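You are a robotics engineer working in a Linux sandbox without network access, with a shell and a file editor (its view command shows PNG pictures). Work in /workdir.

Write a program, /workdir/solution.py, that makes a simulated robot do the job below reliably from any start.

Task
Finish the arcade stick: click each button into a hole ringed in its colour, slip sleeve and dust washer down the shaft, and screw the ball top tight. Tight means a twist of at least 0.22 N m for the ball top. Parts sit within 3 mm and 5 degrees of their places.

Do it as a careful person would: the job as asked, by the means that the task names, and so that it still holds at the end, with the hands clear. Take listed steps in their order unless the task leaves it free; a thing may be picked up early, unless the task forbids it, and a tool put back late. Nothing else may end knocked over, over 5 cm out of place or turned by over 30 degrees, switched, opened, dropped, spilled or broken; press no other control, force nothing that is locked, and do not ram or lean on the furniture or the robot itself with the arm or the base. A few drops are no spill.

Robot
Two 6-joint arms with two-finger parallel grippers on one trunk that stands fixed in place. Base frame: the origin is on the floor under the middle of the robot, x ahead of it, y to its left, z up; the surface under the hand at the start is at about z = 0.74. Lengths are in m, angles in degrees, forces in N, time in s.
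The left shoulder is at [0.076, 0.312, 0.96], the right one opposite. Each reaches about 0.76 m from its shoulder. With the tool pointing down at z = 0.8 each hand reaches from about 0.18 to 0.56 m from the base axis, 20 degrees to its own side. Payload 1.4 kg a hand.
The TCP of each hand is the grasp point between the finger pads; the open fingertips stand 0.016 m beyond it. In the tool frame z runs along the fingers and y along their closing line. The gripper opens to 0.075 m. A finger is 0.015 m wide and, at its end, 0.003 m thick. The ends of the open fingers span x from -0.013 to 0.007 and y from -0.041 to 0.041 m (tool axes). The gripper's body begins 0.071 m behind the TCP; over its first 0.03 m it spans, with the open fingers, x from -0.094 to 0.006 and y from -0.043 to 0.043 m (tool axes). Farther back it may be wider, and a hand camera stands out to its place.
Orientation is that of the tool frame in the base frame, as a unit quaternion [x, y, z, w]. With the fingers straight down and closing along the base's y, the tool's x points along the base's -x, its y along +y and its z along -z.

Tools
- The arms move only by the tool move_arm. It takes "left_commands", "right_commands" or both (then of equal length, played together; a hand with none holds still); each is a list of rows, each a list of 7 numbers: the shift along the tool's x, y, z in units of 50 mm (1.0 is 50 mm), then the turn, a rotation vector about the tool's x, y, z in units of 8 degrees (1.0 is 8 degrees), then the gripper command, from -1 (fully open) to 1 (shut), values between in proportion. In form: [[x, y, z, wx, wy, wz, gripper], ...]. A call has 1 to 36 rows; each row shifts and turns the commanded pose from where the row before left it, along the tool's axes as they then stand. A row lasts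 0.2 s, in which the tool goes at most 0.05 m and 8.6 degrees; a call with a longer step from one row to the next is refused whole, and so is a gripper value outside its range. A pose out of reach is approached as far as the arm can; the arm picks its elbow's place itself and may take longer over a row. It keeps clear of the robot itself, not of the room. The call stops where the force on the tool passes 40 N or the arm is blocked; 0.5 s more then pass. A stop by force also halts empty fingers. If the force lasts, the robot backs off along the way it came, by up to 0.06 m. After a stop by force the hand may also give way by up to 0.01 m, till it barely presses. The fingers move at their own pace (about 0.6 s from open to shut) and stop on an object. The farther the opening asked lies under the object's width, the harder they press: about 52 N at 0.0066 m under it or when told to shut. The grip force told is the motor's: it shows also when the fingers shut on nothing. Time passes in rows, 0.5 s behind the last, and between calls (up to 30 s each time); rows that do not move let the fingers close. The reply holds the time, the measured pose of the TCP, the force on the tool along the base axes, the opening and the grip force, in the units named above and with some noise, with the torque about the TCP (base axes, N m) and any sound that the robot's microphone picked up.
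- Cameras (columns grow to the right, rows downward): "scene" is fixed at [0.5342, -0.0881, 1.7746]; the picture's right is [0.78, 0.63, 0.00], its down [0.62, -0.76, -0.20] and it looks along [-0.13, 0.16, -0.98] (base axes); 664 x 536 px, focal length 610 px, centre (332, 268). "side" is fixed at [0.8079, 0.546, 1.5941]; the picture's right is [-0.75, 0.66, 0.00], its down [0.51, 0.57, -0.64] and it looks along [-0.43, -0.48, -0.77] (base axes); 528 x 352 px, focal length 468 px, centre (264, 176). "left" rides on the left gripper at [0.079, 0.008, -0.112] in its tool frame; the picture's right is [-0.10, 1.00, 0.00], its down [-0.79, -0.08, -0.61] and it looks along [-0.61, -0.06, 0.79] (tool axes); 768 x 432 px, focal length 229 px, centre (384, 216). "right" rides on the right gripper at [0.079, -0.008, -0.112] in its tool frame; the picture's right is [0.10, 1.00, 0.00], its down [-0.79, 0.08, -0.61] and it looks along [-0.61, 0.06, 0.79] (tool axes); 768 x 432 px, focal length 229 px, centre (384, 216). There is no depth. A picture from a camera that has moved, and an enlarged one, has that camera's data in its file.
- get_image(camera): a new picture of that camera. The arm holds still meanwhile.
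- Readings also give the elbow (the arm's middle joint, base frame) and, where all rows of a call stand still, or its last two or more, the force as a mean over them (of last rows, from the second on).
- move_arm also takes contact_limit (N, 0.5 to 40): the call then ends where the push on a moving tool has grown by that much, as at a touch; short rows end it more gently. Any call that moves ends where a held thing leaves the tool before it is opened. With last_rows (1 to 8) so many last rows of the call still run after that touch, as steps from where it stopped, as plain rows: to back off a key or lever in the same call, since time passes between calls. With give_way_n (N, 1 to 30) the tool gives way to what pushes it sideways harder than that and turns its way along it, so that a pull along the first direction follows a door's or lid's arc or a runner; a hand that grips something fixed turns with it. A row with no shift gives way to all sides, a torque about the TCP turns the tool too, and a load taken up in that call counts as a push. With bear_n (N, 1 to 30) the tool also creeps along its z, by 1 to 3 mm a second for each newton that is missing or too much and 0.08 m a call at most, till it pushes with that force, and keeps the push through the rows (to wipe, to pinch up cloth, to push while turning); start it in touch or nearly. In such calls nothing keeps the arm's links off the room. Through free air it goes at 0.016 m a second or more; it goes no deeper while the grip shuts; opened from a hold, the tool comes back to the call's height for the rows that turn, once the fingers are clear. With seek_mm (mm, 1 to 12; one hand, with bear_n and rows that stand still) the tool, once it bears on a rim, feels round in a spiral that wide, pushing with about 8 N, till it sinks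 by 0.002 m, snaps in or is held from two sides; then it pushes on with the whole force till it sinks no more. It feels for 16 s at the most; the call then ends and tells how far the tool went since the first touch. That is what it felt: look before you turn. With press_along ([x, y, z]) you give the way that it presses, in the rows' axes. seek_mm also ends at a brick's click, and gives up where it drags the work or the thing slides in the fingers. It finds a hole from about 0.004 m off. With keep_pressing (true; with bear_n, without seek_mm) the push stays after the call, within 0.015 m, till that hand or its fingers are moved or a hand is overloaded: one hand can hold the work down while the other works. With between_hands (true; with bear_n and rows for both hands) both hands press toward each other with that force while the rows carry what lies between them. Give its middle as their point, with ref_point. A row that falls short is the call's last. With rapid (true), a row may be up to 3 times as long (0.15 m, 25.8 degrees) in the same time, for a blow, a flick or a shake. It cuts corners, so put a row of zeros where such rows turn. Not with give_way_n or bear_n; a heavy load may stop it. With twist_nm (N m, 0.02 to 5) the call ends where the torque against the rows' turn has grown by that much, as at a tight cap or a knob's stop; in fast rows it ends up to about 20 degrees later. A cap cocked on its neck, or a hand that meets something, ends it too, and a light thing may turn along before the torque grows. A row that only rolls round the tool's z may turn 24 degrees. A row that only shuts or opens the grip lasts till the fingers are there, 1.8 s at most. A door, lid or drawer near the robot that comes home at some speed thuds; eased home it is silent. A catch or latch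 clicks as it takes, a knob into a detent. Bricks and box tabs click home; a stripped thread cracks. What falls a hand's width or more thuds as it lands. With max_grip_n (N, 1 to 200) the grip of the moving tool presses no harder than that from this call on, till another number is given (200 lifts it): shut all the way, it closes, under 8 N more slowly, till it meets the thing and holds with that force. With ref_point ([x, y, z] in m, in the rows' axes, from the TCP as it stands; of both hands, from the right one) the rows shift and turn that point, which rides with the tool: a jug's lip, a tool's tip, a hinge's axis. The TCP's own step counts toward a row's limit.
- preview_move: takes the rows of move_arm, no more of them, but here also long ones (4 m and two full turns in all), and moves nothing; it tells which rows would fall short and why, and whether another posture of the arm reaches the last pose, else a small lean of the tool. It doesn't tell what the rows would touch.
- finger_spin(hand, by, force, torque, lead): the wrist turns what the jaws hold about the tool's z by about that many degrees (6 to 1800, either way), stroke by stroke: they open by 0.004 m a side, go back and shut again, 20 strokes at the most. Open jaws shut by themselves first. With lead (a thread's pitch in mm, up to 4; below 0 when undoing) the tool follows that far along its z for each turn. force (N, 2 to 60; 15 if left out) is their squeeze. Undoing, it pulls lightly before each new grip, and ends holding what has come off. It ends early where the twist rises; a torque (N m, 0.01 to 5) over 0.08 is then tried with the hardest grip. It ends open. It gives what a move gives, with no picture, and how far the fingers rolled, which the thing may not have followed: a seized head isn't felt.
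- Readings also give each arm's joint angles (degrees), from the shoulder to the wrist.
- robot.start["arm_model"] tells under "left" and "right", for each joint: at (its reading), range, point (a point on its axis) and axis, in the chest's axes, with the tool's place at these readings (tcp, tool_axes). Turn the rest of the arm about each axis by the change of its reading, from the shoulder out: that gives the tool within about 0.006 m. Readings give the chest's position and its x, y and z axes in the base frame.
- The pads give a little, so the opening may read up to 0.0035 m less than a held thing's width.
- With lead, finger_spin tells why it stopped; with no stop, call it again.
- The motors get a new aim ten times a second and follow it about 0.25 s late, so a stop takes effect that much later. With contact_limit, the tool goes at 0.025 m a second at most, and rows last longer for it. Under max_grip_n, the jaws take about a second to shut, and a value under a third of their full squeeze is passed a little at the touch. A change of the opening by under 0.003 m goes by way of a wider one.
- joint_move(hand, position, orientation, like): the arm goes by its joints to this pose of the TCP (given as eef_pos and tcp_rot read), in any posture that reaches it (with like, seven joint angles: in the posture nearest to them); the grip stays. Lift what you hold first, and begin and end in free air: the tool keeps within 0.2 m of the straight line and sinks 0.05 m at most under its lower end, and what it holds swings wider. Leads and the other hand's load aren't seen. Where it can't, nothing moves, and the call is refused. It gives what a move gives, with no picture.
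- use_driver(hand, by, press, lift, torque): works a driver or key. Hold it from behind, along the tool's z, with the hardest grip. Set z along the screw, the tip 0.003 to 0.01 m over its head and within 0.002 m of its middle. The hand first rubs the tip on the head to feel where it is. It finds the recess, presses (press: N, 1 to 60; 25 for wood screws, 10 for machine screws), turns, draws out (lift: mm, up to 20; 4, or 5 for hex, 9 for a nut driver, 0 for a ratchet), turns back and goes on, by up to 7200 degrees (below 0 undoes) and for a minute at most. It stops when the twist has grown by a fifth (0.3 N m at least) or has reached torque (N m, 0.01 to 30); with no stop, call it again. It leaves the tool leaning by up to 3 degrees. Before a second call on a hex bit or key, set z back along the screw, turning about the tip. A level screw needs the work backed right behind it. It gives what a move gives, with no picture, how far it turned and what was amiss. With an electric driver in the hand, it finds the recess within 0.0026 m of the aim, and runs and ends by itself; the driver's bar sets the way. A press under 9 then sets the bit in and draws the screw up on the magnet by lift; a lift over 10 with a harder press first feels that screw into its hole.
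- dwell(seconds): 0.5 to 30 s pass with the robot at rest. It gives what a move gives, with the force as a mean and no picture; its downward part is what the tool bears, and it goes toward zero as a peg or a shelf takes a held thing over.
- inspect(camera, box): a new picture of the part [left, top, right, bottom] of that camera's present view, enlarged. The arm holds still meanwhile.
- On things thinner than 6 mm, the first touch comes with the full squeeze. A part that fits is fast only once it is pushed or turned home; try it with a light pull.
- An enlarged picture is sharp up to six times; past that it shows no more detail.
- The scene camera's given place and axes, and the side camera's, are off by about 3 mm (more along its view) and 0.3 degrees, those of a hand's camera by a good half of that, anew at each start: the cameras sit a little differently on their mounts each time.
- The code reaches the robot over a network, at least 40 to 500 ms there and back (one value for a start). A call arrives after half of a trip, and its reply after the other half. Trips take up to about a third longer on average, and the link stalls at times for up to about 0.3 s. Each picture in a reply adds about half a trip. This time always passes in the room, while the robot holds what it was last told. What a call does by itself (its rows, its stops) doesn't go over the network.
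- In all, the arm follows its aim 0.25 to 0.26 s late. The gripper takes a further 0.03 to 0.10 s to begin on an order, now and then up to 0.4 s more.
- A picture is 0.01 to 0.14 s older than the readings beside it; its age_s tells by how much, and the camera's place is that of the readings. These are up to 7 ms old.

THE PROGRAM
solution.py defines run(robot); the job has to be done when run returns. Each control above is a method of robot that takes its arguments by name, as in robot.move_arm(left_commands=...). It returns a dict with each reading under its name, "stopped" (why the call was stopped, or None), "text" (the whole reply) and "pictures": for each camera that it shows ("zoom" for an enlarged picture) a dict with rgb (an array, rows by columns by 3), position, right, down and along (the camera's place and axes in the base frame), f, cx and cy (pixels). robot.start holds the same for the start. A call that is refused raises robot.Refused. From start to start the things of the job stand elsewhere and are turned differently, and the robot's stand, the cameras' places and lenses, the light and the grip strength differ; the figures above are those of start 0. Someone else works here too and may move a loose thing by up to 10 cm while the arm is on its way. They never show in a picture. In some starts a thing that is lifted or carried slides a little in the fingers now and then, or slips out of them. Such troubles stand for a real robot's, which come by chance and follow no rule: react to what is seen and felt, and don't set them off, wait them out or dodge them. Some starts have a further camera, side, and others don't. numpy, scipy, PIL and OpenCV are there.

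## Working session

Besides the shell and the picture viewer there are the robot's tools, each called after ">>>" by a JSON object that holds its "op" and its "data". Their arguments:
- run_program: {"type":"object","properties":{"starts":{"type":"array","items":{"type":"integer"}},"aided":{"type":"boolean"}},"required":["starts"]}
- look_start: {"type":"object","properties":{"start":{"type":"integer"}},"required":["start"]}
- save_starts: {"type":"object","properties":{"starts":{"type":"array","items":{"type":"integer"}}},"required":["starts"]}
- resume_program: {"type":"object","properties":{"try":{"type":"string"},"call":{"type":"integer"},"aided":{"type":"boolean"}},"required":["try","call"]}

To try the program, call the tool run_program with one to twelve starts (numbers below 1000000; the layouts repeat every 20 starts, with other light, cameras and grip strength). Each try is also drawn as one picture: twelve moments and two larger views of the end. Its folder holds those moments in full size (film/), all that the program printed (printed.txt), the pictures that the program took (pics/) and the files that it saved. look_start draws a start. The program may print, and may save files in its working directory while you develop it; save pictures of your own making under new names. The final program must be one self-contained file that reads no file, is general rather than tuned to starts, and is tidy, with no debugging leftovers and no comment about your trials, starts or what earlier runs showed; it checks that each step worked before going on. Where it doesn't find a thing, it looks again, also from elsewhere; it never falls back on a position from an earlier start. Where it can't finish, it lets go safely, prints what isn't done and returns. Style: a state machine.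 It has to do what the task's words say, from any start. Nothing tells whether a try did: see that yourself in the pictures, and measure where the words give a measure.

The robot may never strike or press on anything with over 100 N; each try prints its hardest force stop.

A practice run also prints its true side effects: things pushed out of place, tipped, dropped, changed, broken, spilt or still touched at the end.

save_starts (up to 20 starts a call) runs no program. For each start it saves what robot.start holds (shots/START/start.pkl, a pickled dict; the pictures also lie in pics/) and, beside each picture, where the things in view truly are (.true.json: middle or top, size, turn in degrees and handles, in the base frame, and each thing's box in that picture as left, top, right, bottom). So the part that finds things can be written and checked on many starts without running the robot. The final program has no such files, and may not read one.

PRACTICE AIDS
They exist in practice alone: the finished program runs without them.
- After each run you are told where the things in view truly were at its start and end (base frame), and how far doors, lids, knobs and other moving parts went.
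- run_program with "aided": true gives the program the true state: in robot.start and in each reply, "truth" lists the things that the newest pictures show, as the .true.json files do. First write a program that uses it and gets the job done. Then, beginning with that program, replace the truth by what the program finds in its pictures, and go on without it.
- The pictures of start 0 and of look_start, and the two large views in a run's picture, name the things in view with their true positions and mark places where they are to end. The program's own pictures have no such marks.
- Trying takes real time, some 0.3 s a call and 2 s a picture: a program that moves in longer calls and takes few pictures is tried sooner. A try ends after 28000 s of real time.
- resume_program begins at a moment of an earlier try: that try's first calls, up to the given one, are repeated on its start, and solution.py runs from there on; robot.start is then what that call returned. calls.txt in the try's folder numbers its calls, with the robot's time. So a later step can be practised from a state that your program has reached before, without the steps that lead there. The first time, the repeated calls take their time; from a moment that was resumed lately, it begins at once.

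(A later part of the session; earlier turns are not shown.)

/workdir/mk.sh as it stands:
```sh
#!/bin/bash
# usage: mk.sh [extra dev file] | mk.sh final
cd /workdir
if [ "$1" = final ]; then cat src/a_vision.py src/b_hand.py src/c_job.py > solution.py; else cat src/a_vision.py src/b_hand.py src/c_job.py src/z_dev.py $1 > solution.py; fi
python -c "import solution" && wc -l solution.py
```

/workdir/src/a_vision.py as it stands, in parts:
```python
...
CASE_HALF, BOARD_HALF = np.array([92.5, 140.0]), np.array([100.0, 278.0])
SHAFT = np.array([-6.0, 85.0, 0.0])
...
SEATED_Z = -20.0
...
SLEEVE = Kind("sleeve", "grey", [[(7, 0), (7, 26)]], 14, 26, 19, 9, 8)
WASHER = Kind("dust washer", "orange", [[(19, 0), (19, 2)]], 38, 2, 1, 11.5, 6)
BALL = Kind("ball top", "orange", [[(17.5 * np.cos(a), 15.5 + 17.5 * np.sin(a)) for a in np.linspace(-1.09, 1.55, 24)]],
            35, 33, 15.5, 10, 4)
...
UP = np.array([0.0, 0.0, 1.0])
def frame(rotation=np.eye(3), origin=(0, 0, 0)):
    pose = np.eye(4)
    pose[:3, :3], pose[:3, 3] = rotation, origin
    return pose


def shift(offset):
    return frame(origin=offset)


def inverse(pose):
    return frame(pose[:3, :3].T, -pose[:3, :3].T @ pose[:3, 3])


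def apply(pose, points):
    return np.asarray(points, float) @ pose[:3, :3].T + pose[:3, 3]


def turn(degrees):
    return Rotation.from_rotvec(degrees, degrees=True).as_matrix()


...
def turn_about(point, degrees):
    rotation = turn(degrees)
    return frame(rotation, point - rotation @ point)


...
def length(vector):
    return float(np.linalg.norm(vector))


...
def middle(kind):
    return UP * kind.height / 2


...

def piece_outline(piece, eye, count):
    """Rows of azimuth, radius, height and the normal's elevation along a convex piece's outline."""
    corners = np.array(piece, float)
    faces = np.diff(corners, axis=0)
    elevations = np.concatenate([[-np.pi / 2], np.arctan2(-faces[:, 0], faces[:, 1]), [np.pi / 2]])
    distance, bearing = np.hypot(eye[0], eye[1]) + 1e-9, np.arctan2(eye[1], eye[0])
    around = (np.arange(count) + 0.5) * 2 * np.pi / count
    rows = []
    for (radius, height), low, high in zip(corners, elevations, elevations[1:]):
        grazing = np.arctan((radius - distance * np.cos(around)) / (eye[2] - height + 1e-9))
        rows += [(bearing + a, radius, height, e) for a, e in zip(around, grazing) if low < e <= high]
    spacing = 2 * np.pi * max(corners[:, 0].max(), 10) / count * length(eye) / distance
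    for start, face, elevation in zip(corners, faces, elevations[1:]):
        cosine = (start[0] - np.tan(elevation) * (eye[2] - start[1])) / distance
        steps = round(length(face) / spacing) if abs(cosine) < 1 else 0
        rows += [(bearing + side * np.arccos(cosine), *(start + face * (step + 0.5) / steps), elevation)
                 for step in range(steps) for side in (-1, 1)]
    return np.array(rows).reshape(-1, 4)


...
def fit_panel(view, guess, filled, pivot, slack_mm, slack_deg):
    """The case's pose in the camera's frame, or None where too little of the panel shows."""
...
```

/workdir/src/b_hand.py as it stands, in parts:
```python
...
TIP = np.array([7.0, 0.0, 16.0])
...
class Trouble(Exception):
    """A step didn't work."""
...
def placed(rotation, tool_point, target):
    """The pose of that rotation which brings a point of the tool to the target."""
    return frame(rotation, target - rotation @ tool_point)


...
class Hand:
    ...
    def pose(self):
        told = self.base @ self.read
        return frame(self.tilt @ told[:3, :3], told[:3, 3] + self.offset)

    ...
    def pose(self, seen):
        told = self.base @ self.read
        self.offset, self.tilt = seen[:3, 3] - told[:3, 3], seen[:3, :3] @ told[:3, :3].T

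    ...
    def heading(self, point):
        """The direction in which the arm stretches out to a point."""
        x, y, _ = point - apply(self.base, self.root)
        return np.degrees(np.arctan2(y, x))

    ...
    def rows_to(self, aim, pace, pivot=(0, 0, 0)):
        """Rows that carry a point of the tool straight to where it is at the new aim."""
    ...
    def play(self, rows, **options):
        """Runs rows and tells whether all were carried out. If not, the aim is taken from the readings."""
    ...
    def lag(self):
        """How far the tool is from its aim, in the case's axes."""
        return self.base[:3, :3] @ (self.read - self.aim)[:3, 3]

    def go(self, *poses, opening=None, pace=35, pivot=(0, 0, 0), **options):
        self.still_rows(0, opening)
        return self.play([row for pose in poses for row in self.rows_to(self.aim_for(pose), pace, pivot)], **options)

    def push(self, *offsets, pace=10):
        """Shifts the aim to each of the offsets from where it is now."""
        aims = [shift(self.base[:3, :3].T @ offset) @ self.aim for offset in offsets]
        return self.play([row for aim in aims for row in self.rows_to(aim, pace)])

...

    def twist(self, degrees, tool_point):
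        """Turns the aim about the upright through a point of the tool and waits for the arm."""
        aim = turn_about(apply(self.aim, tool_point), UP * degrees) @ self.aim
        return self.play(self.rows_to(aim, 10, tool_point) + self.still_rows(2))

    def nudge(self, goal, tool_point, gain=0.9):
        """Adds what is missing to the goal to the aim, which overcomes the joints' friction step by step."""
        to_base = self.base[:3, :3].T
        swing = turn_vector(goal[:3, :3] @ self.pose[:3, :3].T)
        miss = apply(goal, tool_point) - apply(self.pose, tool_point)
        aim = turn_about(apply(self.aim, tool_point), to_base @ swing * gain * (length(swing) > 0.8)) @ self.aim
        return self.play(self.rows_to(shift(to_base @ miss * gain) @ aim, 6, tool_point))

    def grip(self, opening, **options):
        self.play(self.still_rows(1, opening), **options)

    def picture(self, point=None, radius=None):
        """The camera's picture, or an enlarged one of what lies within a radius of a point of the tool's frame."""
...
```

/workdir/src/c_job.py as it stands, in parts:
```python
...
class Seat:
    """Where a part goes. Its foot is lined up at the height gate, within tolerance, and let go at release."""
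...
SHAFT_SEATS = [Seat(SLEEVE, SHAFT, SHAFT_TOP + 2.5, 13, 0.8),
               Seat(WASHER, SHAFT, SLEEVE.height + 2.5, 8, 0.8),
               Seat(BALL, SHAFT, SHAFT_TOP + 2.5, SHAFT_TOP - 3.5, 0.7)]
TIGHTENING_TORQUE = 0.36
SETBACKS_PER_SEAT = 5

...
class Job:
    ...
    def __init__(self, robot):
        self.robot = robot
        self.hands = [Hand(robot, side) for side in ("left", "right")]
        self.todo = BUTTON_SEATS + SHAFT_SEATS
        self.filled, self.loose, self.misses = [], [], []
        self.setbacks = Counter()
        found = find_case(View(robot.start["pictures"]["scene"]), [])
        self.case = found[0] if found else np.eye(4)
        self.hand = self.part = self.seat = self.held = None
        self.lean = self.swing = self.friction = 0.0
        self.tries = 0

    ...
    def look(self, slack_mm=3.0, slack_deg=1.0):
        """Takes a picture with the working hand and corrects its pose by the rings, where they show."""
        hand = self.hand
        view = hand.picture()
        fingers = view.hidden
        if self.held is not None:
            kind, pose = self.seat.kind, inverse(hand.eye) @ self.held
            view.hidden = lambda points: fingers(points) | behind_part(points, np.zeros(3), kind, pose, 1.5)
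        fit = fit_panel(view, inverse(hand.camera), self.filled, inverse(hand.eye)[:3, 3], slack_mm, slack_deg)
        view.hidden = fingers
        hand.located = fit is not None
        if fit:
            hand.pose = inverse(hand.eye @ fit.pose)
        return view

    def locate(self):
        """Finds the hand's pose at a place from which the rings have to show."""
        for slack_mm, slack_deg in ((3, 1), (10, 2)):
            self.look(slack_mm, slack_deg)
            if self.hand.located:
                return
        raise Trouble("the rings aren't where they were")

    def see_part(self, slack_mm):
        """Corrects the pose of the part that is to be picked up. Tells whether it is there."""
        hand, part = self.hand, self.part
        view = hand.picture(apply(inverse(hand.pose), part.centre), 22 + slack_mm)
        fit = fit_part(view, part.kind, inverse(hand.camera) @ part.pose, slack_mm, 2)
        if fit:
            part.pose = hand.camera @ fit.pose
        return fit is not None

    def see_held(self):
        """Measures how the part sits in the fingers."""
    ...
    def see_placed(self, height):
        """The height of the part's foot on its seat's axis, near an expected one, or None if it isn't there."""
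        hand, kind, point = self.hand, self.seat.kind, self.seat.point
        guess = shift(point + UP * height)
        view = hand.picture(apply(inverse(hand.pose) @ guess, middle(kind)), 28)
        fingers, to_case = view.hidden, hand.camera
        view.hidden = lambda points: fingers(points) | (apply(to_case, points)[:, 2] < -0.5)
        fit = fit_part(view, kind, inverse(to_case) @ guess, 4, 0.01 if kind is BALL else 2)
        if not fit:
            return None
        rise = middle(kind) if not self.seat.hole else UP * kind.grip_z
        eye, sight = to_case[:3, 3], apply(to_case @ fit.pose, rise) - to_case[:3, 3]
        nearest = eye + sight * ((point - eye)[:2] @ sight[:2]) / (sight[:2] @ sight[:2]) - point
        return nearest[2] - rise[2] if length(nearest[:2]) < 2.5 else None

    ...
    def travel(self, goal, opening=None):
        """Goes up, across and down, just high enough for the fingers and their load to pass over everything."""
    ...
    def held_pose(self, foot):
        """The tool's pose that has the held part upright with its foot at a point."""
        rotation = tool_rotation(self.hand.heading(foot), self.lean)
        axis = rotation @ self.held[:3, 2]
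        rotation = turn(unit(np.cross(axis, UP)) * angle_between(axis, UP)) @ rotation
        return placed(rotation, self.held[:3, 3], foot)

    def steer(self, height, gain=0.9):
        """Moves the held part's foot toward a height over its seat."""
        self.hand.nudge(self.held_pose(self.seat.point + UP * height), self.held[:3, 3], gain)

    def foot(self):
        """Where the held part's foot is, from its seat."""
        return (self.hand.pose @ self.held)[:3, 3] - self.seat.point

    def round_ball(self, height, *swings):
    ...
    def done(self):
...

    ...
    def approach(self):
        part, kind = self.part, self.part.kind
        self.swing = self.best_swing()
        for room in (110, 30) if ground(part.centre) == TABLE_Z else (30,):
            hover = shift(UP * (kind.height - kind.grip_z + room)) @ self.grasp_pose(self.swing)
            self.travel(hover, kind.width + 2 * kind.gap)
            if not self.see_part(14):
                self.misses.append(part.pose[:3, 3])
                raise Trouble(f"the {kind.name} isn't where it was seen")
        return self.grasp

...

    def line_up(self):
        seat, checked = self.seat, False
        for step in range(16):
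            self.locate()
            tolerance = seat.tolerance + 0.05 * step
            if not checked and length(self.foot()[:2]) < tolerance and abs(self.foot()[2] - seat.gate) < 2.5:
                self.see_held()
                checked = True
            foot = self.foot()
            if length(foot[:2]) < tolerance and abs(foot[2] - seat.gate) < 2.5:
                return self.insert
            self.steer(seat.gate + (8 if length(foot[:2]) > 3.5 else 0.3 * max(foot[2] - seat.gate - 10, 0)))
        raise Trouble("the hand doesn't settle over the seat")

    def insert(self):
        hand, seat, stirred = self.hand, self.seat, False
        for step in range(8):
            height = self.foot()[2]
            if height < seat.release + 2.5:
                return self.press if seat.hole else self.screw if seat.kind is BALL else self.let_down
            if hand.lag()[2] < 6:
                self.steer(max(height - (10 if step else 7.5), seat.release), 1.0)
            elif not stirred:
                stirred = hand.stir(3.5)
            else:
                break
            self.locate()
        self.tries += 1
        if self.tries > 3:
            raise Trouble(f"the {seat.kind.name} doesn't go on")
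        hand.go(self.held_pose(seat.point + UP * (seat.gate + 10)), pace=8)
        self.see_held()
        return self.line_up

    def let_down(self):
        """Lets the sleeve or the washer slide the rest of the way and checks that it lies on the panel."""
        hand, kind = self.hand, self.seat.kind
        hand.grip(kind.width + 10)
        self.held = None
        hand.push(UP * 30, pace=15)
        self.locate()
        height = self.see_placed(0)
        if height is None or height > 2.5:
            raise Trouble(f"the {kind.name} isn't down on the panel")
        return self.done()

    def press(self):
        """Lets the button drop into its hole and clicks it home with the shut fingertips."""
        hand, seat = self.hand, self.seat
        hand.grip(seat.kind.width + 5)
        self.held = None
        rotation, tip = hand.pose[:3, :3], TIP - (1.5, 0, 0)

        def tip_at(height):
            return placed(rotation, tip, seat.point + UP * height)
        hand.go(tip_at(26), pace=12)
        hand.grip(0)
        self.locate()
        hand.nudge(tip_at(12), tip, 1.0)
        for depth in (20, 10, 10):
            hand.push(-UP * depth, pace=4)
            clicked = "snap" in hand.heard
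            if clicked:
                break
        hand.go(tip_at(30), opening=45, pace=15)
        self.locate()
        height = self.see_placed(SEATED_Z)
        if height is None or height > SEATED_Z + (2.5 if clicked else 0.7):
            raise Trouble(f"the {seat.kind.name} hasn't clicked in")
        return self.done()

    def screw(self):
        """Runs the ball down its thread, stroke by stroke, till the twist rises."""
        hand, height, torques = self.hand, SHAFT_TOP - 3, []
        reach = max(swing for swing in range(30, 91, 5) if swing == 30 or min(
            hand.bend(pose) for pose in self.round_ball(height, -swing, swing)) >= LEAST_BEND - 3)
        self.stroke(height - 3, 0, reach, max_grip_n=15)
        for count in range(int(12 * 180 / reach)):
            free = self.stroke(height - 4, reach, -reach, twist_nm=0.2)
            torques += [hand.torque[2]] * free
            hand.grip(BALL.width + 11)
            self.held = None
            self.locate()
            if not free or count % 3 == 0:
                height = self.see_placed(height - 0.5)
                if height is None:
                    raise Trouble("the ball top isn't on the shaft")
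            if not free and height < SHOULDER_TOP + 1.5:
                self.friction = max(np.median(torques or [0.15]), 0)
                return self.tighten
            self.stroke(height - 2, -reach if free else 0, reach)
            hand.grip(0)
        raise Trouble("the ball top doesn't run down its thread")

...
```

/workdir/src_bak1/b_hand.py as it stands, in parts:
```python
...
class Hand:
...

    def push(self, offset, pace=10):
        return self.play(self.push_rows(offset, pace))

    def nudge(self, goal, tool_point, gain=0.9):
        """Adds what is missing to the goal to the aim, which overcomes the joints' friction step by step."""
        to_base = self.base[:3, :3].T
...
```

```bash
cd /workdir && python - <<'EOF'
p='src/c_job.py'; s=open(p).read()
def rep(a,b,n=1):
    global s
    assert s.count(a)==n,(a,s.count(a))
    s=s.replace(a,b)
rep('''        fit = fit_panel(view, inverse(hand.camera), self.filled, inverse(hand.eye)[:3, 3], slack_mm, slack_deg)
''','''        fit = fit_panel(view, inverse(hand.camera), self.filled + self.entered, inverse(hand.eye)[:3, 3], slack_mm, slack_deg)
''')
rep('''        self.filled, self.loose, self.misses = [], [], []''','''        self.filled, self.entered, self.loose, self.misses = [], [], [], []''')
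rep('''    def see_part(self, slack_mm):
        """Corrects the pose of the part that is to be picked up. Tells whether it is there."""
        hand, part = self.hand, self.part
        view = hand.picture(apply(inverse(hand.pose), part.centre), 22 + slack_mm)
''','''    def close_up(self, point, radius):
        """An enlarged picture of a place, in which the fingers and the case hide what lies behind them."""
        hand = self.hand
        view = hand.picture(apply(inverse(hand.pose), point), radius)
        fingers, camera = view.hidden, hand.camera
        view.hidden = lambda points: fingers(points) | behind_case(apply(camera, points), camera[:3, 3])
        return view

    def see_part(self, slack_mm):
        """Corrects the pose of the part that is to be picked up. Tells whether it is there."""
        hand, part = self.hand, self.part
        view = self.close_up(part.centre, 22 + slack_mm)
''')
rep('''        view = hand.picture(apply(inverse(hand.pose) @ guess, middle(kind)), 28)
        fingers, to_case = view.hidden, hand.camera
        view.hidden = lambda points: fingers(points) | (apply(to_case, points)[:, 2] < -0.5)
''','''        view, to_case = self.close_up(apply(guess, middle(kind)), 28), hand.camera
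''')
rep('''            self.travel(hover, kind.width + 2 * kind.gap)
''','''            self.travel(hover, kind.width + 2 * kind.gap)
            self.look(6, 2)
''')
rep('''    def steer(self, height, gain=0.9):
        """Moves the held part's foot toward a height over its seat."""
        self.hand.nudge(self.held_pose(self.seat.point + UP * height), self.held[:3, 3], gain)

    def foot(self):
        """Where the held part's foot is, from its seat."""
        return (self.hand.pose @ self.held)[:3, 3] - self.seat.point
''','''    def seat_frame(self):
        """The frame at the seat whose x is the direction in which the arm stretches out."""
        return frame(turn(UP * self.hand.heading(self.seat.point)), self.seat.point)

    def steer(self, outward, height, tip=0, gain=0.9):
        """Moves the held part's foot toward a place of the seat's frame, its near side tipped down."""
        seat = self.seat_frame()
        foot = apply(seat, (outward, 0, height))
        self.hand.nudge(turn_about(foot, -tip * seat[:3, 1]) @ self.held_pose(foot), self.held[:3, 3], gain)

    def foot(self):
        """Where the held part's foot is in the seat's frame."""
        return (inverse(self.seat_frame()) @ self.hand.pose @ self.held)[:3, 3]
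''')
old=s[s.index('    def line_up(self):'):s.index('    def let_down(self):')]
rep(old,'''    def line_up(self):
        seat, checked = self.seat, False
        outward, tip = (HOOK_OFFSET, HOOK_TIP) if seat.kind is WASHER else (0, 0)

        def there(step):
            miss = self.foot() - (outward, 0, seat.gate)
            return length(miss[:2]) < seat.tolerance + 0.05 * step and abs(miss[2]) < 2.5
        for step in range(16):
            self.locate()
            if not checked and there(step):
                self.see_held()
                checked = True
            if there(step):
                return self.hook if seat.kind is WASHER else self.insert
            foot = self.foot()
            caution = 8 if length(foot[:2] - (outward, 0)) > 3.5 else 0.3 * max(foot[2] - seat.gate - 10, 0)
            self.steer(outward, seat.gate + caution, tip)
        raise Trouble("the hand doesn't settle over the seat")

    def hook(self):
        """Lowers the near edge of the tipped washer's hole beside the sleeve and slides the rest over it."""
        self.steer(2 * HOOK_OFFSET, SLEEVE.height - 3, HOOK_TIP, 1.0)
        for _ in range(6):
            self.locate()
            outward, aside, height = self.foot()
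            if height < SLEEVE.height - 3.5:
                return self.insert
            if outward > 2.2:
                break
            self.hand.push(self.seat_frame()[:3, :3] @ (2.2, -aside, -1.2), pace=2)
        return self.back_off

    def insert(self):
        seat = self.seat
        for step in range(8):
            height = self.foot()[2]
            if height < seat.release + 2.5:
                return self.let_go if seat.hole else self.screw if seat.kind is BALL else self.let_down
            if self.hand.lag()[2] > 7:
                break
            self.steer(0, max(height - (10 if step else 7.5), seat.release), gain=1.0)
            self.locate()
        return self.back_off

    def back_off(self):
        """Lifts a part that sits on a rim, to line it up anew."""
        self.tries += 1
        if self.tries > 6:
            raise Trouble(f"the {self.seat.kind.name} doesn't go on")
        self.hand.go(self.held_pose(self.seat.point + UP * (self.seat.gate + 10)), pace=8)
        self.see_held()
        return self.line_up

''')
old=s[s.index('    def press(self):'):s.index('    def screw(self):')]
rep(old,'''    def let_go(self):
        """Lets the button drop into its hole."""
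        self.hand.grip(self.seat.kind.width + 5)
        self.held = None
        self.entered.append(self.seat.hole)
        return self.press

    def press(self):
        """Clicks the button home with the shut fingertips."""
        hand, seat = self.hand, self.seat
        rotation, tip = hand.pose[:3, :3], TIP - (1.5, 0, 0)

        def tip_at(height):
            return placed(rotation, tip, seat.point + UP * height)
        hand.go(tip_at(26), pace=12)
        hand.grip(0)
        self.locate()
        hand.nudge(tip_at(12), tip, 1.0)
        for depth in (20, 10, 10):
            hand.push(-UP * depth, pace=4)
            clicked = "snap" in hand.heard
            if clicked:
                break
        hand.go(tip_at(30), opening=45, pace=15)
        self.locate()
        height = self.see_placed(SEATED_Z)
        if height is None or height > SEATED_Z + (2.5 if clicked else 0.7):
            raise Trouble(f"the {seat.kind.name} hasn't clicked in")
        self.entered.remove(seat.hole)
        return self.done()

''')
rep('''Seat(WASHER, SHAFT, SLEEVE.height + 2.5, 8, 0.8)''','''Seat(WASHER, SHAFT, SLEEVE.height + 3.5, 8, 0.9)''')
rep('''TIGHTENING_TORQUE = 0.36
''','''HOOK_OFFSET, HOOK_TIP = -2.6, 14
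TIGHTENING_TORQUE = 0.36
''')
rep('''        for _ in range(6):
            self.locate()
            outward''','''        for _ in range(6):
            self.locate()
            outward''')
open(p,'w').write(s)
p='src/b_hand.py'; s=open(p).read()
old=s[s.index('    def push(self'):s.index('    def twist(self')]
rep(old,'''    def push(self, offset, pace=10):
        """Shifts the aim from where it is now."""
        return self.play(self.rows_to(shift(self.base[:3, :3].T @ offset) @ self.aim, pace))

''')
open(p,'w').write(s)
p='src/a_vision.py'; s=open(p).read()
rep('''def piece_outline(piece, eye, count):''','''def behind_case(points, eye):
    """Whether the sight lines to points of the case frame pass through the panel."""
    crossings = eye + (points - eye) * eye[2] / np.maximum(eye[2] - points[:, 2:], 1e-6)
    return (points[:, 2] < -0.5) & (np.abs(crossings[:, :2]) < CASE_HALF + 2).all(1)


def piece_outline(piece, eye, count):''')
open(p,'w').write(s)
EOF
./mk.sh
```

```text
1411 solution.py
```

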